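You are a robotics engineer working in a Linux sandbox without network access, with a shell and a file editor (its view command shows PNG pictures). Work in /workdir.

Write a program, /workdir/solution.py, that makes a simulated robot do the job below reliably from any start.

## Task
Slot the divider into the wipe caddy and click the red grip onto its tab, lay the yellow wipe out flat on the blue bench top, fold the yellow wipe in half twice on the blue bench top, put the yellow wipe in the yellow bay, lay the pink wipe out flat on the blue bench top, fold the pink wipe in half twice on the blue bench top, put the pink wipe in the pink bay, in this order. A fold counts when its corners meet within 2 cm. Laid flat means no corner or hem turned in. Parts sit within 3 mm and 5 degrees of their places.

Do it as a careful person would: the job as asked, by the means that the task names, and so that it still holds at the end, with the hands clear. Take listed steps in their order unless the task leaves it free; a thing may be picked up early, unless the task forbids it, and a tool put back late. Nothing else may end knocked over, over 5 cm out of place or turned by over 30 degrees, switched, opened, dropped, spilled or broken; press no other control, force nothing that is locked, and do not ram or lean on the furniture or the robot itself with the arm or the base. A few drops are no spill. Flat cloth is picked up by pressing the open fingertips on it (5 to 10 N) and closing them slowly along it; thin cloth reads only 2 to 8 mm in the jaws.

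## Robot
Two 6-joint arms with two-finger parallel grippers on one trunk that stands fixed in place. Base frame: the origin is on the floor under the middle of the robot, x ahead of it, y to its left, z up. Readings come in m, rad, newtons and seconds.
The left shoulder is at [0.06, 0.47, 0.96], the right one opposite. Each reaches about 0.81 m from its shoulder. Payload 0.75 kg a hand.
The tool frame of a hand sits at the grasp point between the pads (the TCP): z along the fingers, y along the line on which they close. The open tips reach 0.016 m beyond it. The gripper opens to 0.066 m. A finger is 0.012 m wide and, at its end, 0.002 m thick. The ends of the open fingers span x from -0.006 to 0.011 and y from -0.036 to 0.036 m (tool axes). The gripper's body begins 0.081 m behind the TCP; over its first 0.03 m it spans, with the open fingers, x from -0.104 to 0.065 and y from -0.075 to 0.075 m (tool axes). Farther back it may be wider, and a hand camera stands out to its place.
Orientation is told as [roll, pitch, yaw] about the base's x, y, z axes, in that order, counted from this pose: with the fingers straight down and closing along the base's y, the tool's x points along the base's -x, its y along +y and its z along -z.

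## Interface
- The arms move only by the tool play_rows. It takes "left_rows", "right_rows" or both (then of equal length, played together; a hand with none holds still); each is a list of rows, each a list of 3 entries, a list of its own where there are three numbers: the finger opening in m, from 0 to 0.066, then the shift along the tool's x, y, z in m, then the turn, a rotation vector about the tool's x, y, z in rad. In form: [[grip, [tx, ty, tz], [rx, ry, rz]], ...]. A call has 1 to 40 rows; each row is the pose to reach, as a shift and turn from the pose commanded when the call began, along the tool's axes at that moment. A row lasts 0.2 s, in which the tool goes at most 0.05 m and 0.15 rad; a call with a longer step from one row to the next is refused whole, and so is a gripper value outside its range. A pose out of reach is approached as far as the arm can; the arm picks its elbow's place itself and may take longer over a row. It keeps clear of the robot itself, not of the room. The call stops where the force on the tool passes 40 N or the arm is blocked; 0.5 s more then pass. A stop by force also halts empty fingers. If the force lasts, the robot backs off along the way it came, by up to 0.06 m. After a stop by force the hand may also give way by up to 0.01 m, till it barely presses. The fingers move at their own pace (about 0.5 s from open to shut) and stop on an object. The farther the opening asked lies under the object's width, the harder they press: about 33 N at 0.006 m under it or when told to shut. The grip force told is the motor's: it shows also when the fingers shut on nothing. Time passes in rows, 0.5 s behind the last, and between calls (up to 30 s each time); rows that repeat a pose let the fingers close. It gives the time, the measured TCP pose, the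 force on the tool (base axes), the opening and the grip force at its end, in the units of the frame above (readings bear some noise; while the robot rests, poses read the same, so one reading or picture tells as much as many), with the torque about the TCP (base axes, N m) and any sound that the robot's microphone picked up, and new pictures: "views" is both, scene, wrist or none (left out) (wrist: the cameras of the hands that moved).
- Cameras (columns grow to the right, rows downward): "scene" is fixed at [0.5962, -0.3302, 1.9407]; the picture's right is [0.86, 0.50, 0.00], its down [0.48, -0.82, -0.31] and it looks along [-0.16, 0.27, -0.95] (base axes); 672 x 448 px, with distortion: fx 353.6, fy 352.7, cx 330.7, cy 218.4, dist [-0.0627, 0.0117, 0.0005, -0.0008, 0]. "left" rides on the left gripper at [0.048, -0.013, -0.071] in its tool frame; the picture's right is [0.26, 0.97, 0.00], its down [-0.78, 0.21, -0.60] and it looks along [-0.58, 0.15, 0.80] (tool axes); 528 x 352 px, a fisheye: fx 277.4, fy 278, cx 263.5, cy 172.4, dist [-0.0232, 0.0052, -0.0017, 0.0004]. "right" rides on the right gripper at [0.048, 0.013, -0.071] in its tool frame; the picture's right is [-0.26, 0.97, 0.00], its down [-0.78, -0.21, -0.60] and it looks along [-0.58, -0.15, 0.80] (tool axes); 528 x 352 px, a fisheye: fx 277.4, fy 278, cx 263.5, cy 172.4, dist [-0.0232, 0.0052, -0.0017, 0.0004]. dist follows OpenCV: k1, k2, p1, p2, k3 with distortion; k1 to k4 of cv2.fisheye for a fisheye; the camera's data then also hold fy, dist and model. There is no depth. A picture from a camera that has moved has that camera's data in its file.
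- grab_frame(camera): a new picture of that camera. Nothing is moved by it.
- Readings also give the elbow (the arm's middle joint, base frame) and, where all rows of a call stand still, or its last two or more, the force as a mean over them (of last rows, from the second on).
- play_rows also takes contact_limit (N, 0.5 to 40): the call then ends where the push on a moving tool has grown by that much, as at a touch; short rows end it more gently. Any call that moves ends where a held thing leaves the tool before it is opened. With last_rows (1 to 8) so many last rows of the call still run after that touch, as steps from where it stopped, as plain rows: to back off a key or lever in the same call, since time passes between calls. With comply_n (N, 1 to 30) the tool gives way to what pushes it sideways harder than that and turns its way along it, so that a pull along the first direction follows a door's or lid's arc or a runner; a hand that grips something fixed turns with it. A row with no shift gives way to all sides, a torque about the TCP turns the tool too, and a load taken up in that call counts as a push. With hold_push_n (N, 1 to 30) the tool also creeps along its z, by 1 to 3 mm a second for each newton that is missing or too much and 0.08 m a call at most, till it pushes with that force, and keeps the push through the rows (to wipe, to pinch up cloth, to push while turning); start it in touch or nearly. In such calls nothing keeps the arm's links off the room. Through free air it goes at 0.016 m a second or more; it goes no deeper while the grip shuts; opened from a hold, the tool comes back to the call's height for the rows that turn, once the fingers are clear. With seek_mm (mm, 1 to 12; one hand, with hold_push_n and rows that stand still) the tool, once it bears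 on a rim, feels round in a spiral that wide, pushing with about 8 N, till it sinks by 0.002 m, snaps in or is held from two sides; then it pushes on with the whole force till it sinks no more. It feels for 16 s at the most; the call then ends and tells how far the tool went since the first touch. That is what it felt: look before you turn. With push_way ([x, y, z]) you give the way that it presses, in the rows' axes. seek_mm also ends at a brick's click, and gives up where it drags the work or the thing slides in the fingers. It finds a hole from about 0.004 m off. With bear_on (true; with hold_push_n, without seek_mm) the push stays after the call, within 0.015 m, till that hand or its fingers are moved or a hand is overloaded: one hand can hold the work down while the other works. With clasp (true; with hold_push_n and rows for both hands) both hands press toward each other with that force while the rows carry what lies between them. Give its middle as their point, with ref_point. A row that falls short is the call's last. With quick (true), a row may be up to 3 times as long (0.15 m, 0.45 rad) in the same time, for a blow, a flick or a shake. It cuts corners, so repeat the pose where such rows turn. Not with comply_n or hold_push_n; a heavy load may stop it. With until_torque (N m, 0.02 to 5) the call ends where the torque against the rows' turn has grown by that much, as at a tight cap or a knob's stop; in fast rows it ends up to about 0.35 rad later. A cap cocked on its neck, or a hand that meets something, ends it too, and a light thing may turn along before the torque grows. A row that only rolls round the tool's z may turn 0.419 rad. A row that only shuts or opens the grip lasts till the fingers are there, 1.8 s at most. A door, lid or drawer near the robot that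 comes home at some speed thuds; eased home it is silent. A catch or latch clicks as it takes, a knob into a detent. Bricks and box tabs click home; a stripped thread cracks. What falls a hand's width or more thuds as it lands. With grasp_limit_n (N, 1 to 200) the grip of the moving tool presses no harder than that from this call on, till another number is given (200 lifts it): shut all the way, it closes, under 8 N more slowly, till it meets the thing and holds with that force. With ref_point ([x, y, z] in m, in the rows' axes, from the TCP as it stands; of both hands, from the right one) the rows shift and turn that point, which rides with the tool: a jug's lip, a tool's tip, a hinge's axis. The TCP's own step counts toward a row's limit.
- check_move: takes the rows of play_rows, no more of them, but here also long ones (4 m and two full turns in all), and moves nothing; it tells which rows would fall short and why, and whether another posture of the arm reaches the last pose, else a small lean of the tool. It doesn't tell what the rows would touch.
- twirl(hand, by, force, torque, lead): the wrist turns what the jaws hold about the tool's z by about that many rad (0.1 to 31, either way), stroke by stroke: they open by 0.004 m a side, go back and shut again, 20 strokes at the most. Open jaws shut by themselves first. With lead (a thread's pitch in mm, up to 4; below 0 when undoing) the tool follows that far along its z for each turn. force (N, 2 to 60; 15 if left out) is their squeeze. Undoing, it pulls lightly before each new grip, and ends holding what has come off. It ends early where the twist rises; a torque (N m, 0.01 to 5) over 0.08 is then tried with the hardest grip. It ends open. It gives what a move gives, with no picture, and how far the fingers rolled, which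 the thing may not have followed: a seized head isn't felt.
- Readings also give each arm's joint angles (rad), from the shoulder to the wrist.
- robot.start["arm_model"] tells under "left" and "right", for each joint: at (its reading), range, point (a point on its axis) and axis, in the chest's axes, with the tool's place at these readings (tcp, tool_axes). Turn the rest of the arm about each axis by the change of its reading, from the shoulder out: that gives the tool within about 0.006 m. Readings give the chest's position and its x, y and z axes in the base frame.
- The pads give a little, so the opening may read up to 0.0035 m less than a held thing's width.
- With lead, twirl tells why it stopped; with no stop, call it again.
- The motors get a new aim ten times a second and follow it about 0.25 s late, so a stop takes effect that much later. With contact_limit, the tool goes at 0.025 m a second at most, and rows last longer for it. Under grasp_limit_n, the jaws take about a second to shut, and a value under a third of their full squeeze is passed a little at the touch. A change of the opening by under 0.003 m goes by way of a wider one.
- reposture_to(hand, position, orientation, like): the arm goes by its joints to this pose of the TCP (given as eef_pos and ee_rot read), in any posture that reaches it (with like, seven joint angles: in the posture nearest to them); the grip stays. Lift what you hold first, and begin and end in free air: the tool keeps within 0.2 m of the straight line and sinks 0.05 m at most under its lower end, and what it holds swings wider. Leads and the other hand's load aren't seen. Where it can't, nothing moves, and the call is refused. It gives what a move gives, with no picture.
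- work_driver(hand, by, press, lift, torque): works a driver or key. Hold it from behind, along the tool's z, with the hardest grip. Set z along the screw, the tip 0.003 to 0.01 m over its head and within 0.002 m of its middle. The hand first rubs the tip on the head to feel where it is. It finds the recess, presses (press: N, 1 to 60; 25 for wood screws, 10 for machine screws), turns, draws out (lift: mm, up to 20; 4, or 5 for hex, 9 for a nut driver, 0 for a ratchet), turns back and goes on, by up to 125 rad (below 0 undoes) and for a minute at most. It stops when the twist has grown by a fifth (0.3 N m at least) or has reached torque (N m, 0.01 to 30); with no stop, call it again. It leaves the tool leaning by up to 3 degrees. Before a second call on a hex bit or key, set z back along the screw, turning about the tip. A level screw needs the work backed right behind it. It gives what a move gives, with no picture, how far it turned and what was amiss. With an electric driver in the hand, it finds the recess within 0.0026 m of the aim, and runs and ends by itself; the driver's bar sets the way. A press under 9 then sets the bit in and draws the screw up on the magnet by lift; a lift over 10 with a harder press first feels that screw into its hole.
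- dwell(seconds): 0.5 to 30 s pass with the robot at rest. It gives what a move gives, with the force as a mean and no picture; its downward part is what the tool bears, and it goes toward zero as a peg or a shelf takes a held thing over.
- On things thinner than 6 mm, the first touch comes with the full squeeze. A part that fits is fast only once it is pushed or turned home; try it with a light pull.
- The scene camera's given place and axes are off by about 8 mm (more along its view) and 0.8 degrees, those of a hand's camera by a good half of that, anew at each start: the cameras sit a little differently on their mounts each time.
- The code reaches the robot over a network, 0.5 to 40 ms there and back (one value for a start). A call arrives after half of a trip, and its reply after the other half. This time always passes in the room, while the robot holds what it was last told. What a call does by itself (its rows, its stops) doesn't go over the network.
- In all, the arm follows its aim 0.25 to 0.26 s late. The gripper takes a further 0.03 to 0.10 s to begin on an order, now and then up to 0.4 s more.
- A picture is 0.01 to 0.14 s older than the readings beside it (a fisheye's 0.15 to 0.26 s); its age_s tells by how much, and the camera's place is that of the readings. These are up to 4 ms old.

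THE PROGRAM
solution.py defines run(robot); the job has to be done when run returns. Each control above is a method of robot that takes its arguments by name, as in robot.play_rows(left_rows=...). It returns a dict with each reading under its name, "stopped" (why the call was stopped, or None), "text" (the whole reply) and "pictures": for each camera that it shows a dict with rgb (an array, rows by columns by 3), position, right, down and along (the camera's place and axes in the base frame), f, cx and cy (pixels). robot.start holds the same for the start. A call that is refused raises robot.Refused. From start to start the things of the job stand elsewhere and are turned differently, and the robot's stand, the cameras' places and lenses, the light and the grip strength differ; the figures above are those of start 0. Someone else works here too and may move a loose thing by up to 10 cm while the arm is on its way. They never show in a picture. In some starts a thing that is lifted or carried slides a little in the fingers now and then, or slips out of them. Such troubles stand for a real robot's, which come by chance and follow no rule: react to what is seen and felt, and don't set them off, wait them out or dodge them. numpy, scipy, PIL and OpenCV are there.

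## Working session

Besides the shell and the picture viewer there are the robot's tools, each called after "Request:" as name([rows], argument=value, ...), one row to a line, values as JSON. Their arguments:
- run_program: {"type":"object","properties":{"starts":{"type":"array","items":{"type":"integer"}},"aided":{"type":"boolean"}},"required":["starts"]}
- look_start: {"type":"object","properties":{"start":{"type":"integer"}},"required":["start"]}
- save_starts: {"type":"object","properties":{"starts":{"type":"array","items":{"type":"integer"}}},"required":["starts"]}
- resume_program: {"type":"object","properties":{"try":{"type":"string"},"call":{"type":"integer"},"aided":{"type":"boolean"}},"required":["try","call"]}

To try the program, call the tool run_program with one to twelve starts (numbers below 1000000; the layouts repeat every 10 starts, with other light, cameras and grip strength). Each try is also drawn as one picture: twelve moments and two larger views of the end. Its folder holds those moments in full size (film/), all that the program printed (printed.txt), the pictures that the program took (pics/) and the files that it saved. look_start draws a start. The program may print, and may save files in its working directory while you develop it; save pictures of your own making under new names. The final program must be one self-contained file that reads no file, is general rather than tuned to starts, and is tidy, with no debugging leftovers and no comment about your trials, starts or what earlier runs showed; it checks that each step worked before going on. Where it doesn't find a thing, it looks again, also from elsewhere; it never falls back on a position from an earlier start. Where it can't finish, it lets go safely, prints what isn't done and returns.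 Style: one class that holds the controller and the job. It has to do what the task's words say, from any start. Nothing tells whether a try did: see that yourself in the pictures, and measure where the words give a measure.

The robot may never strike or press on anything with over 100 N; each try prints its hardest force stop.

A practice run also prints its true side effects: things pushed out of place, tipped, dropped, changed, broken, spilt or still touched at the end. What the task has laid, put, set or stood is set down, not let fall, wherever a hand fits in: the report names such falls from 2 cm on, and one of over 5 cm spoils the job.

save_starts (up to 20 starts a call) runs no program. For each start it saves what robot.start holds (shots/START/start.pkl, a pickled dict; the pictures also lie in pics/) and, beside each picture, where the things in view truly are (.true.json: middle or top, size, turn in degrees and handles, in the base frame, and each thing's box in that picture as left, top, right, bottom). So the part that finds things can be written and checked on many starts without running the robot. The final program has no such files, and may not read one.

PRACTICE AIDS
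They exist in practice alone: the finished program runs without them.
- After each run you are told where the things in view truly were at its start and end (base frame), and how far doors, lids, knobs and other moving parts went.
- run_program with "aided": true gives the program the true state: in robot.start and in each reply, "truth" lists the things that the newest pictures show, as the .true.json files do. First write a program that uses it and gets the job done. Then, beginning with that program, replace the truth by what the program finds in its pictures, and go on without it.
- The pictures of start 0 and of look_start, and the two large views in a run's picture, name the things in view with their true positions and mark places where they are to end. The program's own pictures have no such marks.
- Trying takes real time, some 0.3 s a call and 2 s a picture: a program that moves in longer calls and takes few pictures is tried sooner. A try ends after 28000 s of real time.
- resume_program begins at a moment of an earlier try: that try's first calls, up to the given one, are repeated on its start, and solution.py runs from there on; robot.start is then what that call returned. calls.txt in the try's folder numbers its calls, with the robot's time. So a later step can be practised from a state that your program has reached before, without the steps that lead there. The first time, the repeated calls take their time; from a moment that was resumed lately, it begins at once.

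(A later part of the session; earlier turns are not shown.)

```bash
cd /workdir; cat dev/const.py dev/geo.py dev/vis.py
```

```text
"""Fits a divider and its grip into a wipe caddy, then spreads, folds and stows two wipes.

The arms first calibrate themselves on the bench and the caddy. From then on all poses are
true poses in the base frame, in metres and radians.
"""
from types import SimpleNamespace

import cv2
import numpy as np
from scipy import ndimage
from scipy.optimize import least_squares
from scipy.spatial.transform import Rotation

HANDS = ("left", "right")
UP = np.array([0.0, 0.0, 1.0])
DOWN = np.diag([-1.0, 1.0, -1.0])

# The arms. Joints: base, shoulder, elbow, forearm roll, wrist, tool roll.
REACH_MARGIN = 0.006
SAG = np.array([0.0, 0.015, 0.010, 0.0, 0.001, 0.0])
STICTION = np.array([0.003, 0.009, 0.008, 0.0015, 0.002, 0.004])
OPEN = 0.066
TIP = 0.016
# Straight edges of a finger (tool axes, y from its pad): one end, the other end, the way out.
FINGER_EDGES = np.array([[[-0.0021, 0.0, TIP], [-0.0146, 0.0034, -0.019], [-1, -1, 0]],
                         [[0.0075, 0.0, TIP], [-0.0021, 0.0, TIP], [0, -1, 1]],
                         [[0.0075, 0.0022, TIP], [0.0116, 0.0108, -0.004], [1, 1, 0]]])

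# The things. The caddy's own x runs from the yellow bay to the pink one.
BENCH_Z = 0.74
BENCH_SIZE = (0.59, 1.29)
CADDY_SIZE = (0.40, 0.20)
CADDY_FLOOR = BENCH_Z + 0.004
CADDY_RIM = BENCH_Z + 0.04
LABEL_SIZE = (0.05, 0.13)
LABEL_X = {"yellow": -0.07, "pink": 0.13}
BAY_X = {"yellow": -0.10, "pink": 0.10}

# The level map onto which pictures are drawn: its corner, its cells and their size.
MAP_CORNER = np.array([0.05, -0.80])
MAP_SHAPE = (450, 850)
CELL = 0.002


class Trouble(Exception):
    """A step could not be done."""


# ---------------------------------------------------------------- geometry

def unit(v):
    v = np.asarray(v, float)
    return v / max(np.linalg.norm(v), 1e-12)


def wrap(angle, period=2 * np.pi):
    return (angle + period / 2) % period - period / 2


def heading(v):
    return float(np.arctan2(v[1], v[0]))


def way(angle):
    return np.array([np.cos(angle), np.sin(angle), 0.0])


def at(xy, z):
    return np.array([xy[0], xy[1], z], float)


def turn(vector):
    return cv2.Rodrigues(np.asarray(vector, float))[0]


def turn_of(matrix):
    return Rotation.from_matrix(matrix).as_rotvec()


def rot_z(a):
    c, s = np.cos(a), np.sin(a)
    return np.array([[c, -s, 0], [s, c, 0], [0, 0, 1.0]])


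def rot_y(a):
    c, s = np.cos(a), np.sin(a)
    return np.array([[c, 0, s], [0, 1.0, 0], [-s, 0, c]])


def attitude(yaw, lean=0.0, toward=None):
    """Tool axes: turned by yaw, the fingertips leaning from straight down toward a heading."""
    toward = yaw if toward is None else toward
    return turn(lean * way(toward - np.pi / 2)) @ rot_z(yaw) @ DOWN


def from_rpy(angles):
    return Rotation.from_euler("xyz", angles).as_matrix() @ DOWN


def to_rpy(axes):
    return Rotation.from_matrix(axes @ DOWN).as_euler("xyz")


def camera_of(picture):
    """A picture's place and axes (columns: right, down, along)."""
    axes = np.column_stack([picture["right"], picture["down"], picture["along"]])
    u, _, vt = np.linalg.svd(axes)
    return np.array(picture["position"], float), u @ vt


def to_pixels(lens, local):
    """Pixels of points that are given in the camera's own axes."""
    local = np.asarray(local, float)
    x, y, z = local[..., 0], local[..., 1], local[..., 2]
    k = lens["dist"]
    if lens["model"] == "fisheye":
        r = np.hypot(x, y) + 1e-12
        t = np.arctan2(r, z)
        t2 = np.minimum(t * t, 2.5)
        scale = t * (1 + t2 * (k[0] + t2 * (k[1] + t2 * (k[2] + t2 * k[3])))) / r
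        u, v = x * scale, y * scale
    else:
        z = np.maximum(z, 1e-6)
        x, y = x / z, y / z
        r2 = np.minimum(x * x + y * y, 2.5)
        scale = 1 + r2 * (k[0] + r2 * (k[1] + r2 * k[4]))
        u = x * scale + 2 * k[2] * x * y + k[3] * (r2 + 2 * x * x)
        v = y * scale + k[2] * (r2 + 2 * y * y) + 2 * k[3] * x * y
    return np.stack([lens["f"] * u + lens["cx"], lens["fy"] * v + lens["cy"]], -1)


def to_rays(lens, pixels):
    """Unit rays of pixels, in the camera's own axes."""
    pixels = np.asarray(pixels, float)
    flat = pixels.reshape(-1, 2)
    k = np.asarray(lens["dist"], float)
    if lens["model"] == "fisheye":
        xy = (flat - [lens["cx"], lens["cy"]]) / [lens["f"], lens["fy"]]
        r = np.linalg.norm(xy, axis=1) + 1e-12
        t = r.copy()
        for _ in range(6):
            t2 = t * t
            t = r / (1 + t2 * (k[0] + t2 * (k[1] + t2 * (k[2] + t2 * k[3]))))
        rays = np.column_stack([xy * (np.sin(t) / r)[:, None], np.cos(t)])
    else:
        matrix = np.array([[lens["f"], 0, lens["cx"]], [0, lens["fy"], lens["cy"]], [0, 0, 1.0]])
        xy = cv2.undistortPoints(flat[:, None], matrix, k)[:, 0]
        rays = np.column_stack([xy, np.ones(len(xy))])
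        rays /= np.linalg.norm(rays, axis=1, keepdims=True)
    return rays.reshape(pixels.shape[:-1] + (3,))


# ---------------------------------------------------------------- pictures

def make_view(picture):
    """A picture with its camera pose and its colours, balanced on the blue of the bench."""
    rgb = cv2.GaussianBlur(picture["rgb"].astype(np.float32), (0, 0), 0.6) + 4.0
    u, v = np.log(rgb[..., 0] / rgb[..., 1]), np.log(rgb[..., 2] / rgb[..., 1])
    light = rgb.max(2)
    bench = (v - u > 0.3) & (v - u < 0.95) & (u < -0.08) & (v > 0.1) & (light > 80)
    if bench.sum() > 1500:
        u -= np.clip(np.median(u[bench]) + 0.29, -0.12, 0.12)
        v -= np.clip(np.median(v[bench]) - 0.25, -0.12, 0.12)
    place, axes = camera_of(picture)
    lit = light > 45
    return SimpleNamespace(
        lens=picture, place=place, axes=axes, rgb=rgb, light=light, u=u, v=v,
        blue=lit & (v - u > 0.3) & (u < -0.1) & (v > 0.08),
        yellow=lit & (v < -0.3) & (u > -0.15) & (u < 0.45),
        pink=lit & (u > 0.2) & (v > -0.06) & (v > 0.5 * u - 0.36),
        red=lit & (u > 0.6) & (v < 0.5 * u - 0.36))


def project(view, points):
    return to_pixels(view.lens, (np.asarray(points, float) - view.place) @ view.axes)


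def rays(view, pixels):
    return to_rays(view.lens, pixels) @ view.axes.T


def on_plane(view, pixels, z):
    """Where the rays of these pixels meet the level z."""
    d = rays(view, pixels)
    return view.place + d * ((z - view.place[2]) / np.minimum(d[..., 2], -1e-3))[..., None]


def sample(image, pixels):
    pixels = np.asarray(pixels, np.float32)
    flat = pixels.reshape(-1, 2)
    values = ndimage.map_coordinates(np.asarray(image, np.float32), [flat[:, 1], flat[:, 0]], order=1)
    return values.reshape(pixels.shape[:-1])


def in_frame(view, pixels, margin=4):
    rows, columns = view.light.shape
    u, v = pixels[..., 0], pixels[..., 1]
    return (u > margin) & (u < columns - 1 - margin) & (v > margin) & (v < rows - 1 - margin)


def rectangle(centre, length, width, yaw=0.0):
    """Corners, counter-clockwise, of a level rectangle."""
    signs = np.array([[-1, -1, 0], [1, -1, 0], [1, 1, 0], [-1, 1, 0]])
    return np.asarray(centre, float) + (signs * [length / 2, width / 2, 0]) @ rot_z(yaw).T


def outline(corners, spacing):
    """Points along a polygon, with the direction of the side and the way out at each."""
    points, alongs, outs = [], [], []
    middle = np.mean(corners, 0)
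    for a, b in zip(corners, np.roll(corners, -1, 0)):
        count = max(3, int(np.linalg.norm(b - a) / spacing))
        along = unit(b - a)
        out = (a - middle) - along * ((a - middle) @ along)
        points += [a + (b - a) * t for t in (np.arange(count) + 1) / (count + 1)]
        alongs += [along] * count
        outs += [unit(out)] * count
    return np.array(points), np.array(alongs), np.array(outs)


def find_edges(view, field, inner, outer, points, alongs, outs, reach):
    """Looks across a modelled edge for the place where field falls from inner to outer pixels.

    Gives the indices of the points for which one was found, and its pixel for each."""
    pixels = project(view, points)
    tangent = project(view, points + 0.001 * alongs) - pixels
    normal = tangent[:, ::-1] * [1, -1] / (np.linalg.norm(tangent, axis=1, keepdims=True) + 1e-9)
    normal *= np.sign(np.sum(normal * (project(view, points + 0.001 * outs) - pixels), 1))[:, None]
    steps = np.arange(-reach - 3, reach + 3.1, 0.5)
    line = pixels[:, None] + steps[None, :, None] * normal[:, None]
    values = sample(field, line)
    fall = values[:, 4:-8] - values[:, 8:-4]
    fits = (sample(inner, line[:, :-12]) > 0.5) & (sample(outer, line[:, 12:]) > 0.5) & in_frame(view, line[:, 6:-6])
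    best = np.argmax(np.where(fits, fall, -1) * (1 - 0.4 * np.abs(steps[6:-6]) / reach), 1)
    found = np.flatnonzero(fits[np.arange(len(best)), best] & (best > 0) & (best < fall.shape[1] - 1)
                           & ((points - view.place) @ view.axes[:, 2] > 0))
    left, mid, right = (fall[found, best[found] + k] for k in (-1, 0, 1))
    shift = np.clip((right - left) / (2 * np.maximum(2 * mid - left - right, 1e-6)), -2, 2)
    return found, pixels[found] + (steps[6:-6][best[found]] + 0.5 * shift)[:, None] * normal[found]


def line_misfit(view, place, seen, points, alongs):
    """How many pixels the rays that were seen pass beside their modelled lines."""
    normals = np.cross(points - place, alongs)
    return view.lens["f"] * np.sum(seen * normals, 1) / np.linalg.norm(normals, axis=1)


def map_points(cells, z=BENCH_Z):
    """Base points of map cells (row, column)."""
    xy = MAP_CORNER + np.asarray(cells, float) * CELL
    return np.concatenate([xy, np.full(xy.shape[:-1] + (1,), z)], -1)


def map_cells(points):
    return (np.asarray(points, float)[..., :2] - MAP_CORNER) / CELL


def map_at(image, points):
    return sample(image, map_cells(points)[..., ::-1])


def to_map(view, image, z=BENCH_Z):
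    """An image of the view as it lies on the level z, seen from straight above."""
    pixels = project(view, map_points(np.moveaxis(np.indices(MAP_SHAPE), 0, -1), z)).astype(np.float32)
    drawn = cv2.remap(np.asarray(image, np.float32), pixels, None, cv2.INTER_LINEAR)
    return drawn > 0.5 if image.dtype == bool else drawn


def map_polygon(corners):
    mask = np.zeros(MAP_SHAPE, np.uint8)
    cv2.fillPoly(mask, [np.int32(np.round(map_cells(corners)[:, ::-1]))], 1)
    return mask > 0


def blobs(mask, least):
    """The connected parts of a mask that have at least so many cells, the largest first."""
    _, labels, stats, _ = cv2.connectedComponentsWithStats(np.uint8(mask))
    sizes = stats[1:, cv2.CC_STAT_AREA]
    return [labels == k + 1 for k in np.argsort(-sizes) if sizes[k] >= least]


def disc(radius):
    return cv2.getStructuringElement(cv2.MORPH_ELLIPSE, (2 * radius + 1, 2 * radius + 1))


def grown(mask, radius):
    return cv2.dilate(np.uint8(mask), disc(radius)) > 0


def shrunk(mask, radius):
    return cv2.erode(np.uint8(mask), disc(radius)) > 0


def box_of(points):
    """Middle, length, width and heading of the smallest level rectangle round the points."""
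    middle, (a, b), angle = cv2.minAreaRect(np.float32(points[:, :2] * 1000))
    yaw = np.radians(angle) + (0 if a >= b else np.pi / 2)
    return at(np.array(middle) / 1000, points[:, 2].mean()), max(a, b) / 1000, min(a, b) / 1000, wrap(yaw, np.pi)


def pale_of(view, least=100):
    return (view.light > least) & ~view.blue & ~view.yellow & ~view.pink & ~view.red


# ---------------------------------------------------------------- the bench and the caddy

def find_caddy(view):
    """The caddy's x, y and heading from its two labels, or None."""
    pale = to_map(view, pale_of(view), CADDY_FLOOR)
    labels = {}
    for colour in LABEL_X:
        labels[colour] = []
        for blob in blobs(shrunk(grown(to_map(view, getattr(view, colour), CADDY_FLOOR), 4), 4), 700):
            middle, length, width, _ = box_of(map_points(np.argwhere(blob)))
            if abs(length - LABEL_SIZE[1]) < 0.02 and abs(width - LABEL_SIZE[0]) < 0.015 \
                    and pale[grown(blob, 6) & ~grown(blob, 3)].mean() > 0.7:
                labels[colour].append(middle)
    for yellow in labels["yellow"]:
        for pink in labels["pink"]:
            if abs(np.linalg.norm(pink - yellow) - (LABEL_X["pink"] - LABEL_X["yellow"])) < 0.015:
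                return np.r_[(yellow - LABEL_X["yellow"] * unit(pink - yellow))[:2], heading(pink - yellow)]
    return None


def find_bench(view):
    """The bench top's x, y and heading: the rectangle that covers the blue best."""
    blue = to_map(view, view.blue)
    score = np.float32(np.where(blue, 1.0, -0.3) * to_map(view, np.ones_like(view.blue)))
    size = tuple(int(round(side / CELL)) for side in BENCH_SIZE[::-1])
    pivot = np.argwhere(blobs(blue, 1)[0]).mean(0)[::-1]
    best = None
    for yaw in np.radians(np.arange(-20, 21, 1.0)):
        warp = cv2.getRotationMatrix2D(tuple(pivot), -np.degrees(yaw), 1.0)
        cover = cv2.boxFilter(cv2.warpAffine(score, warp, score.shape[::-1]), -1, size, borderType=cv2.BORDER_CONSTANT)
        _, top, _, where = cv2.minMaxLoc(cover)
        if best is None or top > best[0]:
            best = top, (cv2.invertAffineTransform(warp) @ [*where, 1])[::-1], yaw
    return np.r_[map_points(best[1])[:2], best[2]]


def placed(pose, points):
    """Points of a thing's own frame in the base frame; pose is x, y and heading."""
    return np.asarray(points, float) @ rot_z(pose[2]).T + at(pose, 0)


def furniture_edges(view, caddy, bench, reach, bench_too=True):
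    """Edges of the labels, the caddy's rim and the bench in a view.

    Gives the rays (camera axes), their model lines (own frames) and which belong to the caddy."""
    r, g, b = np.moveaxis(view.rgb, 2, 0)
    pale = pale_of(view)
    groups = [(g - b, view.yellow, pale, True, rectangle([LABEL_X["yellow"], 0, CADDY_FLOOR], *LABEL_SIZE), 0.007),
              (r - g, view.pink, pale, True, rectangle([LABEL_X["pink"], 0, CADDY_FLOOR], *LABEL_SIZE), 0.007),
              (r - b, pale, view.blue, True, rectangle([0, 0, CADDY_RIM], *CADDY_SIZE), 0.012),
              (b - r, view.blue, pale_of(view, 70), False, rectangle([0, 0, BENCH_Z], *BENCH_SIZE), 0.02)]
    parts = []
    for k, (field, inner, outer, on_caddy, corners, spacing) in enumerate(groups if bench_too else groups[:3]):
        pose = caddy if on_caddy else bench
        own, own_alongs, own_outs = outline(corners, spacing)
        points, alongs, outs = placed(pose, own), own_alongs @ rot_z(pose[2]).T, own_outs @ rot_z(pose[2]).T
        found, pixels = find_edges(view, field, inner, outer, points, alongs, outs, reach)
        skyline = (np.sum((points - view.place) * outs, 1)[found] > 0.01) | (k < 2)
        found, pixels = found[skyline], pixels[skyline]
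        parts.append((to_rays(view.lens, pixels), own[found], own_alongs[found], np.full(len(found), on_caddy)))
    return [np.concatenate(part) for part in zip(*parts)]


def furniture_misfit(view, place, axes, caddy, bench, edges):
    seen, own, own_alongs, on_caddy = edges
    points = np.where(on_caddy[:, None], placed(caddy, own), placed(bench, own))
    alongs = np.where(on_caddy[:, None], own_alongs @ rot_z(caddy[2]).T, own_alongs @ rot_z(bench[2]).T)
    return line_misfit(view, place, seen @ axes.T, points, alongs)


def best_turn(view, caddy, bench):
    """The small turn of a camera under which the bench and the labels show their colours best."""
    probes = []
    for mask, pose, corners, step in (
            (view.yellow, caddy, rectangle([LABEL_X["yellow"], 0, CADDY_FLOOR], *LABEL_SIZE), 0.006),
            (view.pink, caddy, rectangle([LABEL_X["pink"], 0, CADDY_FLOOR], *LABEL_SIZE), 0.006),
            (view.blue, bench, rectangle([0, 0, BENCH_Z], *BENCH_SIZE), 0.025)):
        points, _, outs = outline(corners, 2 * step)
        soft = cv2.GaussianBlur(np.float32(mask), (0, 0), 2)
        probes += [(soft, placed(pose, points + side * step * outs) - view.place, -side) for side in (-1, 1)]

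    def score(vector):
        axes = view.axes @ turn(vector)
        return sum(sign * sample(soft, to_pixels(view.lens, points @ axes)).sum() for soft, points, sign in probes)

    best = np.zeros(3)
    for step, count in ((0.025, 4), (0.01, 2)):
        steps = np.arange(-count, count + 1) * step
        best = max((best + [a, b, c] for a in steps for b in steps for c in steps), key=score)
    return turn(best)


def finger_edges(view, mount, reach):
    """Edges of the fully open fingers: the rays (camera axes) and their model lines (tool axes)."""
    lines = []
    for side in (-1, 1):
        for a, b, out in FINGER_EDGES * [1, side, 1]:
            for t in np.linspace(0.12, 0.88, 8):
                lines.append((a + (b - a) * t + [0, side * OPEN / 2, 0], unit(b - a), unit(out)))
    points, alongs, outs = np.moveaxis(np.array(lines), 1, 0)
    in_hand = SimpleNamespace(lens=view.lens, light=view.light, place=mount[0], axes=mount[1])
    found, pixels = find_edges(in_hand, -view.light, view.light < 85, view.light > 95, points, alongs, outs, reach)
    return to_rays(view.lens, pixels), points[found], alongs[found]
```

```bash
cd /workdir; cat dev/core.py dev/harness.py dev/exp3.py dev/tools.py
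```

```text
class WipeJob:
    """The controller of both arms, and the job."""

    def __init__(self, robot):
        self.robot = robot
        self.reply = start = robot.start
        points = {hand: np.array(start["arm_model"][hand]["point"]) for hand in HANDS}
        self.shoulder = {hand: start["chest position"] + points[hand][1] for hand in HANDS}
        chain = np.vstack([points["left"][[1, 3, 5]], start["arm_model"]["left"]["tcp"]])
        self.links = np.linalg.norm(np.diff(chain, axis=0), axis=1)
        self.offset = {hand: np.zeros(6) for hand in HANDS}
        self.lag = {hand: SAG.copy() for hand in HANDS}
        self.goal = {hand: self.read_joints(hand) for hand in HANDS}
        self.grip = {hand: OPEN for hand in HANDS}
        self.mount = {}
        for hand in HANDS:
            position, axes = self.read_pose(hand)
            place, camera = camera_of(start["pictures"][hand])
            self.mount[hand] = axes.T @ (place - position), axes.T @ camera
        self.scene_pose = camera_of(start["pictures"]["scene"])
        self.caddy = self.bench = None

    # ------------------------------------------------------------ kinematics

    def joints(self, hand, position, axes):
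        """Joint angles for a tool pose; a pose out of reach gives the nearest that is not."""
        upper, fore, tool = self.links
        wrist = position - tool * axes[:, 2] - self.shoulder[hand]
        span = min(np.linalg.norm(wrist), upper + fore - 0.003)
        slope = np.arctan2(np.hypot(wrist[0], wrist[1]), wrist[2])
        lift = slope - np.arccos((upper ** 2 + span ** 2 - fore ** 2) / (2 * upper * span))
        forearm = slope + np.arccos((fore ** 2 + span ** 2 - upper ** 2) / (2 * fore * span))
        m = (rot_z(heading(wrist)) @ rot_y(forearm)).T @ axes
        return np.array([heading(wrist), lift, forearm - lift, np.arctan2(m[1, 2], m[0, 2]),
                         np.arccos(np.clip(m[2, 2], -1, 1)), np.arctan2(m[2, 1], -m[2, 0])])

    def forward(self, hand, q):
        upper, fore, tool = self.links
        forearm = rot_z(q[0]) @ rot_y(q[1] + q[2])
        axes = forearm @ rot_z(q[3]) @ rot_y(q[4]) @ rot_z(q[5])
        elbow = self.shoulder[hand] + upper * (rot_z(q[0]) @ rot_y(q[1]))[:, 2]
        return elbow + fore * forearm[:, 2] + tool * axes[:, 2], axes

    def reaches(self, hand, position, axes, margin=REACH_MARGIN):
        span = np.linalg.norm(position - self.links[2] * axes[:, 2] - self.shoulder[hand])
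        if not 0.14 < span < self.links[0] + self.links[1] - margin:
            return False
        q = self.joints(hand, position, axes)
        return q[1] < 1.38 and abs(q[3]) < 1.7 and 0.22 < q[4] < 2.05 and abs(q[5]) < 2.9

    def read_pose(self, hand):
        return np.array(self.reply[hand + "_eef_pos"]), from_rpy(self.reply[hand + "_ee_rot"])

    def read_joints(self, hand):
        return self.joints(hand, *self.read_pose(hand))

    def pose(self, hand):
        """Where the tool truly is."""
        return self.forward(hand, self.read_joints(hand) + self.offset[hand])

    def target(self, hand):
        """Where the tool was last sent."""
        return self.forward(hand, self.goal[hand])

    def aim(self, hand):
        """The pose that the robot holds as commanded."""
        return self.forward(hand, self.goal[hand] - self.offset[hand] - self.lag[hand])

    def opening(self, hand):
        return self.reply[hand + "_opening"]

    def bearing(self, hand, point):
        return heading(point - self.shoulder[hand])

    # ------------------------------------------------------------ moving

    def lag_for(self, lag, motion):
        """The lag of the soft joints after they have been driven the given way."""
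        low, high = SAG - STICTION, SAG + STICTION
        return np.where(motion > 0.0007, np.clip(lag, low - 0.012, low),
                        np.where(motion < -0.0007, np.clip(lag, high, high + 0.012), lag))

    def play(self, paths, grips=None, hold=0, **options):
        """Runs the hands through equally long lists of joint angles. Gives why it stopped, or None."""
        count = len(next(iter(paths.values())))
        openings = {hand: np.broadcast_to((grips or {}).get(hand, self.grip[hand]), count) for hand in paths}
        order = list(range(count)) + [count - 1] * hold
        for first in range(0, len(order), 40):
            states = {}
            for hand, path in paths.items():
                origin, axes = self.aim(hand)
                goal, lag = self.goal[hand], self.lag[hand]
                rows, states[hand] = [], [(goal, lag, origin)]
                for k in order[first:first + 40]:
                    goal, lag = path[k], self.lag_for(lag, path[k] - goal)
                    position, turned = self.forward(hand, goal - self.offset[hand] - lag)
                    rows.append([float(openings[hand][k]), (axes.T @ (position - origin)).tolist(),
                                 turn_of(axes.T @ turned).tolist()])
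                    states[hand].append((goal, lag, position))
                options[hand + "_rows"] = rows
            self.reply = self.robot.play_rows(**options)
            stopped = self.reply["stopped"]
            for hand in paths:
                self.grip[hand] = options[hand + "_rows"][-1][0]
                self.goal[hand], self.lag[hand] = states[hand][-1][:2]
                if stopped:
                    self.take_up_stop(hand, states[hand])
            if stopped:
                return stopped
        return None

    def take_up_stop(self, hand, states):
        """After a stop the command lies on the rows' way, as far along as the tool got."""
        goals, lags, positions = (np.array(column) for column in zip(*states))
        steps = np.linspace(0, len(states) - 1, 20 * len(states))

        def between(values, step):
            return np.stack([np.interp(step, np.arange(len(values)), column) for column in values.T], -1)

        nearest = steps[np.argmin(np.linalg.norm(between(positions, steps) - self.read_pose(hand)[0], axis=1))]
        self.goal[hand], self.lag[hand] = between(goals, nearest), between(lags, nearest)

    def glide(self, routes, speed=0.17, **options):
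        """Moves the hands together along straight lines through equally long lists of poses."""
        poses = {hand: [self.target(hand)] + list(route) for hand, route in routes.items()}
        paths = {hand: [] for hand in routes}
        for leg in range(len(next(iter(routes.values())))):
            legs = {hand: (p[leg], p[leg + 1][0] - p[leg][0], turn_of(p[leg][1].T @ p[leg + 1][1]))
                    for hand, p in poses.items()}
            count = int(np.ceil(max(max(np.linalg.norm(shift) / (0.2 * speed), np.linalg.norm(spin) / 0.11, 1)
                                    for _, shift, spin in legs.values()) - 0.01))
            for hand, ((position, axes), shift, spin) in legs.items():
                paths[hand] += [self.joints(hand, position + shift * t, axes @ turn(spin * t))
                                for t in np.arange(1, count + 1) / count]
        return self.play(paths, **options)

    def move(self, hand, position, axes=None, grip=None, **options):
        axes = self.target(hand)[1] if axes is None else axes
        grips = None if grip is None else {hand: grip}
        return self.glide({hand: [(np.asarray(position, float), axes)]}, grips=grips, **options)

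    def shift(self, hand, by, **options):
        return self.move(hand, self.target(hand)[0] + by, **options)

    def swing(self, poses, floor=None, **options):
        """Moves the hands to their poses by their joints, dipping no lower than floor on the way."""
        ends = {hand: self.joints(hand, *pose) for hand, pose in poses.items()}
        for count in range(1, 80):
            paths, fits = {}, True
            for hand, end in ends.items():
                way_there = [self.forward(hand, q) for q in np.linspace(self.goal[hand], end, count + 1)]
                lowest = min(way_there[0][0][2], way_there[-1][0][2]) if floor is None else floor
                way_there[1:-1] = [(at(p, max(p[2], lowest)), axes) for p, axes in way_there[1:-1]]
                fits &= all(np.linalg.norm(b[0] - a[0]) < 0.036 and np.trace(a[1].T @ b[1]) > 1 + 2 * np.cos(0.12)
                            for a, b in zip(way_there, way_there[1:]))
                paths[hand] = [self.joints(hand, *pose) for pose in way_there[1:]]
            if fits:
                break
        return self.play(paths, **options)

    def set_grip(self, grips, rows=1, hold=0, **options):
        """Takes the fingers evenly to these openings, over so many rows."""
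        return self.play({hand: [self.goal[hand]] * rows for hand in grips}, hold=hold, grips={
            hand: np.linspace(self.grip[hand], end, rows + 1)[1:] for hand, end in grips.items()}, **options)

    def settle(self, hands, within=0.0007, tries=4):
        """Works the soft joints, in free air, until the tools are where they were sent."""
        for _ in range(tries):
            paths = {}
            for hand in hands:
                (position, axes), (wanted, wanted_axes) = self.pose(hand), self.target(hand)
                if np.linalg.norm(position - wanted) + 0.1 * np.linalg.norm(turn_of(axes.T @ wanted_axes)) < 2 * within:
                    continue
                error = self.goal[hand] - self.offset[hand] - self.read_joints(hand)
                lag = self.lag[hand] - np.clip(error, -0.04, 0.04)
                lag = np.where(error > 0, np.minimum(lag, SAG - STICTION - error * 0), np.maximum(lag, SAG + STICTION))
                lag = np.where(np.abs(error) > within * np.array([1.2, 1.2, 1.5, 2.5, 2.5, 4]), lag, self.lag[hand])
                self.goal[hand], paths[hand] = self.goal[hand], lag
            if not paths:
                return
            self.trim(paths)

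    def trim(self, lags):
        rows = {}
        for hand, lag in lags.items():
            origin, axes = self.aim(hand)
            self.lag[hand] = lag
            position, turned = self.aim(hand)
            rows[hand + "_rows"] = [[self.grip[hand], (axes.T @ (position - origin)).tolist(),
                                     turn_of(axes.T @ turned).tolist()]] * 2
        self.reply = self.robot.play_rows(**rows)

    def anchor(self, hand):
        """Makes the robot's command equal to the tracked one again; only in free air."""
        position, axes = self.aim(hand)
        try:
            self.reply = self.robot.reposture_to(hand=hand, position=position.tolist(), orientation=to_rpy(axes).tolist())
        except self.robot.Refused:
            self.goal[hand] = self.read_joints(hand) + self.offset[hand]

    def park_pose(self, hand):
        side = 1 if hand == "left" else -1
        return self.shoulder[hand] + [0.19, 0.08 * side, 0.08], attitude(0.4 * side)

    def park(self, hands=HANDS):
        self.swing({hand: self.park_pose(hand) for hand in hands})

    # ------------------------------------------------------------ looking

    def look(self, camera):
        """A new view with the calibrated pose of its camera; a hand should have come to rest."""
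        view = make_view(self.robot.grab_frame(camera=camera)["pictures"][camera])
        if camera == "scene":
            view.place, view.axes = self.scene_pose
        else:
            view.joints = self.read_joints(camera)
            view.place, view.axes = self.camera_pose(camera, view.joints, self.offset[camera], self.mount[camera])
        return view

    def camera_pose(self, hand, q, offset, mount):
        position, axes = self.forward(hand, q + offset)
        return position + axes @ mount[0], axes @ mount[1]

    def survey(self):
        """Finds the bench and the caddy in the scene picture."""
        for _ in range(3):
            self.park()
            view = self.look("scene")
            self.caddy = find_caddy(view)
            if self.caddy is not None:
                self.bench = find_bench(view)
                return view
            self.reply = self.robot.dwell(seconds=2)
        raise Trouble("the caddy was not found")

    def calibration_poses(self, hand):
        """Varied poses from which a hand sees the labels and the edges of the bench."""
        if hand == "right":
            spots = [(-0.10, 0.0, 0.21, 0.0, 0.0), (-0.02, -0.08, 0.15, 1.3, 0.0), (-0.14, -0.04, 0.12, 0.3, 0.3),
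                     (-0.03, 0.08, 0.15, -1.3, 0.1), (-0.10, 0.22, 0.17, -0.7, 0.5)]
        else:
            spots = [(-0.10, 0.25, 0.21, -0.9, 0.2), (-0.13, 0.16, 0.14, -0.4, 0.5), (0.02, 0.30, 0.15, -1.7, 0.3),
                     (-0.12, 0.42, 0.24, -1.1, 0.0)]
        for x, y, height, yaw, lean in spots:
            position = placed(self.caddy, [x, y, BENCH_Z + height])
            for more in np.arange(0, 0.8, 0.05):
                axes = attitude(self.caddy[2] + yaw, lean + more, self.bearing(hand, position))
                if self.reaches(hand, position, axes, 0.02):
                    yield position, axes
                    break

    def calibrate(self, scene):
        """Fits the joint offsets, the cameras' mounts and the furniture's place to pictures of it."""
        first = dict(self.mount), self.scene_pose, np.r_[self.caddy, self.bench]
        arm_spread = [0.03, 0.012, 0.012, 0.08, 0.04, 0.06] + [0.004] * 3 + [0.008] * 3
        spread = np.array(arm_spread * 2 + [0.008] * 3 + [0.012] * 3 + [0.05] * 6)
        shots = [("scene", scene)]

        def unpack(x):
            arms = {hand: (part[:6], (first[0][hand][0] + part[6:9], turn(part[9:]) @ first[0][hand][1]))
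                    for hand, part in zip(HANDS, (x[:12], x[12:24]))}
            return arms, (first[1][0] + x[24:27], turn(x[27:30]) @ first[1][1]), first[2] + x[30:]

        def misfit(x, scale):
            arms, scene_pose, furniture = unpack(x)
            errors = []
            for camera, view in shots:
                pose = scene_pose if camera == "scene" else self.camera_pose(camera, view.joints, *arms[camera])
                errors.append(furniture_misfit(view, *pose, furniture[:3], furniture[3:], view.edges)
                              * (3 if camera == "scene" else 1))
                if camera != "scene":
                    (place, axes), (seen, points, alongs) = arms[camera][1], view.fingers
                    errors.append(line_misfit(view, place, seen @ axes.T, points, alongs))
            errors = np.concatenate(errors) / scale
            return np.r_[0.3 * np.sign(errors) * np.sqrt(np.log1p(errors ** 2)), x / spread]

        def refit(x, views, rounds):
            for reach, scale in rounds:
                for camera, view in views:
                    view.edges = furniture_edges(view, self.caddy, self.bench, reach)
                    if camera != "scene":
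                        view.fingers = finger_edges(view, self.mount[camera], 18 if reach > 10 else reach)
                x = least_squares(misfit, x, args=(scale,), x_scale=spread, max_nfev=6).x
                arms, self.scene_pose, furniture = unpack(x)
                self.caddy, self.bench = furniture[:3], furniture[3:]
                for hand in HANDS:
                    self.goal[hand] = self.goal[hand] + arms[hand][0] - self.offset[hand]
                    self.offset[hand], self.mount[hand] = arms[hand]
                for camera, view in shots:
                    view.place, view.axes = self.scene_pose if camera == "scene" \
                        else self.camera_pose(camera, view.joints, *arms[camera])
            return x

        x = refit(np.zeros(36), shots, ((6, 6), (3, 2)))
        for hand in HANDS[::-1]:
            for pose in self.calibration_poses(hand):
                self.swing({hand: pose}, hold=2)
                view = self.look(hand)
                view.axes = view.axes @ best_turn(view, self.caddy, self.bench)
                shots.append((hand, view))
                x = refit(x, shots[-1:], ((14, 4), (5, 1.5)))
            self.park([hand])
        refit(x, shots, ((5, 1.5), (3, 1.0)))
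        return shots


# ================================================================ development harness
import os, pickle, time, json
np.set_printoptions(precision=4, suppress=True, linewidth=220)


class Spy:
    def __init__(self, robot):
        self._r, self.start, self.Refused, self.n, self.truth, self.t = robot, robot.start, robot.Refused, 0, {}, 0
        self.f = open('log.txt', 'w'); self.job = None; self.t0 = time.time()
        self.note(robot.start)

    def note(self, reply):
        for t in reply.get('truth') or []:
            self.truth[t['name']] = t
        self.t = reply.get('time', self.t)

    def __getattr__(self, name):
        def call(**kw):
            reply = getattr(self._r, name)(**kw)
            self.n += 1
            self.note(reply)
            if reply.get('stopped'):
                log('STOP', reply['stopped'])
            extra = [l for l in reply['text'].split('\n') if not l.startswith(('time', 'left', 'right', 'chest', 'taken', 'stopped'))]
            if extra: log('TEXT', extra)
            return reply
        return call


def log(*a):
    print('[%d %.0fs %.0fr]' % (SPY.n, SPY.t, time.time() - SPY.t0), *a, file=SPY.f, flush=True)


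def checkpoint(job, name):
    state = {k: v for k, v in job.__dict__.items() if k not in ('robot', 'reply') and not callable(v)}
    pickle.dump((SPY.n, state), open('ck_%d.pkl' % SPY.n, 'wb'))
    log('CHECKPOINT', name)


def restore(robot, cls):
    """On a resumed try, takes the state from the checkpoint whose readings match."""
    import glob
    job = cls.__new__(cls)
    for f in sorted(glob.glob('/workdir/runs/*/ckr_*.pkl'), key=os.path.getmtime, reverse=True):
        pass
    return job


def keep(name, thing):
    os.makedirs('dbg', exist_ok=True)
    pickle.dump(thing, open('dbg/%03d_%s.pkl' % (SPY.n, name), 'wb'))


def start_job(robot, cls):
    global SPY
    SPY = Spy(robot)
    if 'arm_model' in robot.start and robot.start['time'] < 0.01:
        job = cls(SPY)
    else:
        job = cls.__new__(cls)
        n, state = pickle.load(open(open('/workdir/resume.txt').read().strip(), 'rb'))
        job.__dict__.update(state); job.robot, job.reply = SPY, robot.start; SPY.n = n
    look = job.look
    def logged_look(camera):
        view = look(camera)
        keep(camera, dict(lens=view.lens, place=view.place, axes=view.axes, truth=dict(SPY.truth), caddy=job.caddy, bench=job.bench,
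                          pose={h: job.pose(h) for h in HANDS}, opening={h: job.opening(h) for h in HANDS}))
        return view
    job.look = logged_look
    return job


def run(robot):
    job = start_job(robot, WipeJob)
    for h in HANDS: job.anchor(h)
    scene = job.survey(); log(job.caddy, job.bench)
    c0 = time.process_time()
    shots = job.calibrate(scene); log('cpu', time.process_time() - c0)
    T = SPY.truth['blue bench top']['top']
    print('caddy err', 1000 * (job.caddy - [T[0] - 0.055, T[1] - 0.3, 0]), 'bench', 1000 * (job.bench - [T[0], T[1], 0]))
    for h in HANDS: log(h, 1000 * job.offset[h], 1000 * job.mount[h][0])
    for c, v in shots:
        e = furniture_misfit(v, v.place, v.axes, job.caddy, job.bench, v.edges)
        log(c, len(e), np.percentile(abs(e), [50, 90]).round(2), len(v.fingers[0]) if c != 'scene' else '')
    checkpoint(job, 'calibrated')
    h = 'right'; rng = np.random.default_rng(1)
    for k in range(5):
        p = placed(job.caddy, [rng.uniform(-0.05, 0.03), rng.uniform(-0.05, 0.05), rng.uniform(0.84, 0.9)])
        if k == 0: job.swing({h: (p, attitude(1.57))})
        else: job.move(h, p, speed=0.08)
        out = []
        for i in range(5):
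            out.append((1000 * (job.pose(h)[0] - p)).round(1).tolist() + [round(1000 * turn_of(job.pose(h)[1] @ attitude(1.57).T)[2])])
            job.settle([h], tries=1)
        log(out); job.look(h)
import sys,pickle,json,glob; sys.path.insert(0,'/workdir'); sys.path.insert(0,'/workdir/dev')
exec(open('/workdir/dev/const.py').read()); exec(open('/workdir/dev/geo.py').read()); exec(open('/workdir/dev/vis.py').read())
from mont import mont
np.set_printoptions(precision=4,suppress=True,linewidth=200)
def poly(im,view,P,col=(0,255,0),s=1,closed=True):
    P=np.array(P,float); n=len(P)
    for i in range(n if closed else n-1):
        q=project(view,np.linspace(P[i],P[(i+1)%n],30))
        cv2.polylines(im,[np.int32(np.clip((q+0.5)*s-0.5,-5000,5000)*16)],False,col,1,cv2.LINE_AA,4)
def dots(im,q,col=(0,0,255),s=1,r=1):
    for p in np.reshape(q,(-1,2)): cv2.circle(im,tuple(np.int32(np.clip((p+0.5)*s-0.5,-5000,5000)*16).tolist()),int(r*16),col,-1,cv2.LINE_AA,4)
def bgr(pic,s=1):
    pic=getattr(pic,'lens',pic)
    im=cv2.cvtColor(pic['rgb'],cv2.COLOR_RGB2BGR)
    return im if s==1 else cv2.resize(im,None,fx=s,fy=s,interpolation=cv2.INTER_CUBIC)
def load(path):
    p=json.load(open(path[:-4]+'.json')); p['rgb']=cv2.cvtColor(cv2.imread(path),cv2.COLOR_BGR2RGB); p['dist']=np.array(p['dist']); return p
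def text(im,t,y=14,col=(0,0,255)): cv2.putText(im,str(t),(4,y),0,0.5,col,1,cv2.LINE_AA)
```

View /workdir/start0/pics/000_scene.png

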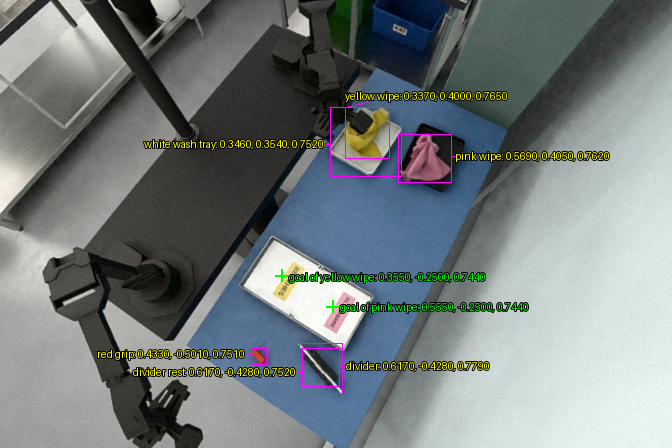

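Request:
run_program(starts=[0,1,9,13], aided=true)

```text
start 0: the program ran to its end; ended at 71 s after 48 calls; force stops 0; side effects: none; picture: runs/008_start0/film.png
truly, at the start (base frame, m): divider middle [0.617, -0.428, 0.779], turned -16.0 degrees; red grip middle [0.433, -0.501, 0.751], turned -13.0 degrees; yellow wipe middle [0.337, 0.4, 0.765], its own corners [[0.321, 0.513, 0.741], [0.325, 0.408, 0.745], [0.435, 0.328, 0.754], [0.25, 0.416, 0.775]], 28% lying open; blue bench top top [0.51, 0.05, 0.74], turned -90.0 degrees; yellow bay top [0.355, -0.25, 0.744], turned -90.0 degrees; pink wipe middle [0.569, 0.405, 0.762], its own corners [[0.605, 0.476, 0.745], [0.536, 0.43, 0.745], [0.515, 0.291, 0.777], [0.682, 0.417, 0.745]], 27% lying open; pink bay top [0.555, -0.25, 0.744], turned -90.0 degrees; white wash tray middle [0.346, 0.354, 0.752], turned -92.0 degrees; divider rest middle [0.617, -0.428, 0.752], turned -16.0 degrees
truly, at the end (base frame, m): divider middle [0.617, -0.428, 0.779], turned -16.0 degrees; red grip middle [0.433, -0.501, 0.751], turned -13.0 degrees; yellow wipe middle [0.337, 0.4, 0.765], its own corners [[0.321, 0.513, 0.741], [0.325, 0.408, 0.745], [0.435, 0.328, 0.754], [0.25, 0.416, 0.775]], 28% lying open; blue bench top top [0.51, 0.05, 0.74], turned -90.0 degrees; yellow bay top [0.355, -0.25, 0.744], turned -90.0 degrees; pink wipe middle [0.569, 0.405, 0.762], its own corners [[0.605, 0.476, 0.745], [0.536, 0.43, 0.745], [0.515, 0.291, 0.777], [0.682, 0.417, 0.745]], 27% lying open; pink bay top [0.555, -0.25, 0.744], turned -90.0 degrees; wipe caddy middle [0.455, -0.25, 0.76], turned -90.0 degrees; divider rest middle [0.617, -0.428, 0.752], turned -16.0 degrees; white wash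 tray middle [0.346, 0.354, 0.752], turned -92.0 degrees
caddy err [-2.9037 -0.5464  1.0998] bench [-2.7807 -1.3679 -1.8321]

start 1: the program ran to its end; ended at 66 s after 43 calls; force stops 0; side effects: none; picture: runs/008_start1/film.png
truly, at the start (base frame, m): divider middle [0.543, -0.45, 0.779], turned 6.0 degrees; red grip middle [0.417, -0.503, 0.751], turned -1.0 degrees; yellow wipe middle [0.339, 0.402, 0.763], its own corners [[0.313, 0.513, 0.745], [0.333, 0.418, 0.745], [0.443, 0.306, 0.77], [0.256, 0.418, 0.745]], 28% lying open; blue bench top top [0.51, 0.05, 0.74], turned -90.0 degrees; yellow bay top [0.355, -0.25, 0.744], turned -90.0 degrees; pink wipe middle [0.567, 0.41, 0.758], its own corners [[0.59, 0.487, 0.741], [0.525, 0.414, 0.741], [0.534, 0.272, 0.744], [0.682, 0.458, 0.741]], 32% lying open; pink bay top [0.555, -0.25, 0.744], turned -90.0 degrees; wipe caddy middle [0.455, -0.25, 0.76], turned -90.0 degrees; white wash tray middle [0.343, 0.409, 0.752], turned -81.0 degrees; black wash tray middle [0.498, 0.059, 0.752], turned -142.0 degrees
truly, at the end (base frame, m): divider middle [0.543, -0.45, 0.779], turned 6.0 degrees; red grip middle [0.417, -0.503, 0.751], turned -1.0 degrees; yellow wipe middle [0.339, 0.402, 0.763], its own corners [[0.313, 0.513, 0.745], [0.333, 0.418, 0.745], [0.443, 0.306, 0.77], [0.256, 0.418, 0.745]], 28% lying open; blue bench top top [0.51, 0.05, 0.74], turned -90.0 degrees; yellow bay top [0.355, -0.25, 0.744], turned -90.0 degrees; pink wipe middle [0.567, 0.41, 0.758], its own corners [[0.59, 0.487, 0.741], [0.525, 0.414, 0.741], [0.534, 0.272, 0.744], [0.682, 0.458, 0.741]], 32% lying open; pink bay top [0.555, -0.25, 0.744], turned -90.0 degrees; wipe caddy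 middle [0.455, -0.25, 0.76], turned -90.0 degrees; divider rest middle [0.543, -0.45, 0.752], turned 6.0 degrees; black wash tray middle [0.498, 0.059, 0.752], turned -142.0 degrees; white wash tray middle [0.343, 0.409, 0.752], turned -81.0 degrees
caddy err [ 0.123  -1.9579 -1.7086] bench [-1.6517 -5.419  -2.886 ]

start 9: the program ran to its end; ended at 73 s after 52 calls; force stops 0; side effects: none; picture: runs/008_start9/film.png
truly, at the start (base frame, m): divider middle [0.584, -0.412, 0.779], turned 16.0 degrees; red grip middle [0.348, -0.039, 0.751], turned 154.0 degrees; yellow wipe middle [0.336, 0.404, 0.762], its own corners [[0.318, 0.52, 0.745], [0.332, 0.418, 0.745], [0.422, 0.281, 0.741], [0.254, 0.417, 0.742]], 29% lying open; blue bench top top [0.51, 0.05, 0.74], turned -90.0 degrees; yellow bay top [0.355, -0.25, 0.744], turned -90.0 degrees; pink wipe middle [0.567, 0.41, 0.758], its own corners [[0.59, 0.487, 0.741], [0.525, 0.414, 0.741], [0.534, 0.271, 0.744], [0.683, 0.458, 0.741]], 32% lying open; pink bay top [0.555, -0.25, 0.744], turned -90.0 degrees; white wash tray middle [0.353, 0.472, 0.752], turned -75.0 degrees; black wash tray middle [0.643, 0.042, 0.752], turned 163.0 degrees; divider rest middle [0.584, -0.412, 0.752], turned 16.0 degrees
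truly, at the end (base frame, m): divider middle [0.584, -0.412, 0.779], turned 16.0 degrees; red grip middle [0.348, -0.039, 0.751], turned 154.0 degrees; yellow wipe middle [0.336, 0.404, 0.762], its own corners [[0.318, 0.52, 0.745], [0.332, 0.418, 0.745], [0.422, 0.281, 0.741], [0.254, 0.417, 0.742]], 29% lying open; blue bench top top [0.51, 0.05, 0.74], turned -90.0 degrees; yellow bay top [0.355, -0.25, 0.744], turned -90.0 degrees; pink wipe middle [0.567, 0.41, 0.758], its own corners [[0.59, 0.487, 0.741], [0.525, 0.414, 0.741], [0.534, 0.271, 0.744], [0.683, 0.458, 0.741]], 32% lying open; pink bay top [0.555, -0.25, 0.744], turned -90.0 degrees; wipe caddy middle [0.455, -0.25, 0.76], turned -90.0 degrees; divider rest middle [0.584, -0.412, 0.752], turned 16.0 degrees; white wash tray middle [0.353, 0.472, 0.752], turned -75.0 degrees; black wash tray middle [0.643, 0.042, 0.752], turned 163.0 degrees
caddy err [ 0.0024 -2.3438 -3.5775] bench [ 2.6879 -6.6926 -0.4988]

start 13: the program ran to its end; ended at 68 s after 46 calls; force stops 0; side effects: none; picture: runs/008_start13/film.png
truly, at the start (base frame, m): divider middle [0.585, -0.442, 0.779], turned 3.0 degrees; red grip middle [0.467, -0.509, 0.751], turned -137.0 degrees; yellow wipe middle [0.337, 0.394, 0.761], its own corners [[0.308, 0.498, 0.745], [0.342, 0.421, 0.745], [0.436, 0.345, 0.774], [0.25, 0.382, 0.745]], 28% lying open; blue bench top top [0.51, 0.05, 0.74], turned -90.0 degrees; yellow bay top [0.355, -0.25, 0.744], turned -90.0 degrees; pink wipe middle [0.569, 0.414, 0.765], its own corners [[0.592, 0.491, 0.742], [0.534, 0.413, 0.741], [0.508, 0.288, 0.745], [0.679, 0.44, 0.755]], 29% lying open; pink bay top [0.555, -0.25, 0.744], turned -90.0 degrees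; white wash tray middle [0.34, 0.378, 0.752], turned -99.0 degrees; black wash tray middle [0.593, 0.298, 0.752], turned -84.0 degrees; divider rest middle [0.585, -0.442, 0.752], turned 3.0 degrees
truly, at the end (base frame, m): divider middle [0.585, -0.442, 0.779], turned 3.0 degrees; red grip middle [0.467, -0.509, 0.751], turned -137.0 degrees; yellow wipe middle [0.337, 0.394, 0.761], its own corners [[0.308, 0.498, 0.745], [0.342, 0.421, 0.745], [0.436, 0.345, 0.774], [0.25, 0.382, 0.745]], 28% lying open; blue bench top top [0.51, 0.05, 0.74], turned -90.0 degrees; yellow bay top [0.355, -0.25, 0.744], turned -90.0 degrees; pink wipe middle [0.569, 0.414, 0.765], its own corners [[0.592, 0.491, 0.742], [0.534, 0.413, 0.741], [0.508, 0.288, 0.745], [0.679, 0.44, 0.755]], 29% lying open; pink bay top [0.555, -0.25, 0.744], turned -90.0 degrees; wipe caddy middle [0.455, -0.25, 0.76], turned -90.0 degrees; divider rest middle [0.585, -0.442, 0.752], turned 3.0 degrees; white wash tray middle [0.34, 0.378, 0.752], turned -99.0 degrees
caddy err [-2.9547  0.2411 -1.8148] bench [-3.4682 -2.5824 -0.2274]
```

```bash
cd /workdir; for s in 0 9; do cat runs/008_start$s/log.txt; done; ls runs/008_start0/dbg | head -30
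```

```text
[4 5s 6r] [ 0.456  -0.2537 -0.01  ] [ 0.5181  0.0463 -0.0175]
[24 48s 52r] cpu 6.286672568
[24 48s 52r] left [-30.3984   9.7049  -3.3714  86.1399   2.7918   9.2135] [ 48.0387 -16.5699 -72.4114]
[24 48s 52r] right [ 24.8533  -4.4036  12.1154 -70.644   -5.1458  10.9062] [ 48.7803  13.3598 -72.5803]
[24 48s 52r] scene 332 [0.22 0.59] 
[24 48s 52r] right 212 [0.3  0.94] 48
[24 48s 52r] right 151 [0.3 1. ] 48
[24 48s 52r] right 208 [0.41 0.92] 48
[24 48s 52r] right 146 [0.49 1.43] 48
[24 48s 52r] right 125 [0.33 0.69] 48
[24 48s 52r] left 145 [0.33 1.43] 43
[24 48s 52r] left 175 [0.23 0.87] 48
[24 48s 52r] left 149 [0.26 0.8 ] 48
[24 48s 52r] left 163 [0.44 1.1 ] 48
[24 48s 52r] CHECKPOINT calibrated
[30 58s 58r] [[-2.5, 1.1, 0.8, 0], [0.9, 3.5, -1.2, 7], [-0.3, -1.4, -4.5, -3], [0.0, -1.5, -1.2, -3], [0.5, 0.5, 0.7, -1]]
[34 61s 62r] [[1.4, -1.1, -2.3, 0], [-0.9, -2.0, -0.2, -1], [-0.2, -0.2, 0.0, -1], [-0.2, -0.2, 0.0, -1], [-0.2, -0.2, 0.0, -1]]
[37 63s 64r] [[-1.4, 1.4, 0.1, 1], [-0.2, 0.9, 0.1, 2], [-0.2, 0.9, 0.1, 2], [-0.2, 0.9, 0.1, 2], [-0.2, 0.9, 0.1, 2]]
[40 65s 67r] [[0.4, -0.9, -0.7, 0], [-0.2, -0.2, 0.7, -5], [-0.2, -0.2, 0.7, -5], [-0.2, -0.2, 0.7, -5], [-0.2, -0.2, 0.7, -5]]
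[47 71s 72r] [[-0.3, 1.1, -0.9, -1], [1.0, 0.5, 0.2, -3], [-0.3, -1.9, -2.2, 2], [1.2, 0.1, 1.9, 4], [0.2, 1.2, -0.2, 5]]
[4 5s 4r] [ 0.459 -0.266  0.   ] [0.512 0.028 0.   ]
[24 47s 49r] cpu 6.3418289009999995
[24 47s 49r] left [ 26.5734  -1.9189   3.8766 -69.487    4.2054  26.1486] [ 46.4913  -9.1341 -69.1992]
[24 47s 49r] right [ -3.5052  -4.1649   7.125   -4.1518  -1.5685 -86.2146] [ 43.706   13.8144 -74.4182]
[24 47s 49r] scene 258 [0.08 0.25] 
[24 47s 49r] right 210 [0.26 0.81] 46
[24 47s 49r] right 132 [0.27 0.74] 48
[24 47s 49r] right 199 [0.26 0.92] 46
[24 47s 49r] right 139 [0.3  1.08] 48
[24 47s 49r] right 101 [0.17 0.47] 28
[24 47s 49r] left 170 [0.2  0.98] 40
[24 47s 49r] left 180 [0.23 0.73] 48
[24 47s 49r] left 151 [0.22 0.88] 48
[24 47s 49r] left 166 [0.16 0.51] 41
[24 47s 49r] CHECKPOINT calibrated
[30 57s 58r] [[-2.0, 2.0, 0.9, -1], [-1.0, 2.5, -0.8, 7], [-0.6, -1.0, -1.4, 7], [1.7, -0.3, 1.0, 0], [0.5, -1.1, -0.8, -8]]
[35 61s 62r] [[-0.9, -1.4, -3.0, -5], [3.0, -0.5, 0.6, -4], [-0.9, -1.5, -0.3, 5], [-0.3, -0.0, -0.4, 5], [-0.3, -0.0, -0.4, 5]]
[42 66s 67r] [[-1.7, 1.7, -4.1, 6], [-1.6, 1.5, 0.2, 4], [-0.6, -0.9, -0.1, -6], [0.4, -0.6, -0.1, -6], [0.8, -1.1, -0.1, -4]]
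[48 72s 72r] [[-2.0, 1.9, -3.9, 4], [0.3, 1.4, 2.1, 4], [-0.2, 0.4, 1.0, 4], [0.8, 0.2, 0.8, 4], [-0.5, -0.2, -0.6, 2]]
[51 73s 74r] [[-0.3, 0.3, -0.6, -7], [0.9, 0.5, -0.4, 2], [0.9, 0.5, -0.4, 2], [0.9, 0.5, -0.4, 2], [0.9, 0.5, -0.4, 2]]
004_scene.pkl
006_right.pkl
008_right.pkl
010_right.pkl
012_right.pkl
014_right.pkl
017_left.pkl
019_left.pkl
021_left.pkl
023_left.pkl
031_right.pkl
035_right.pkl
038_right.pkl
041_right.pkl
048_right.pkl
```

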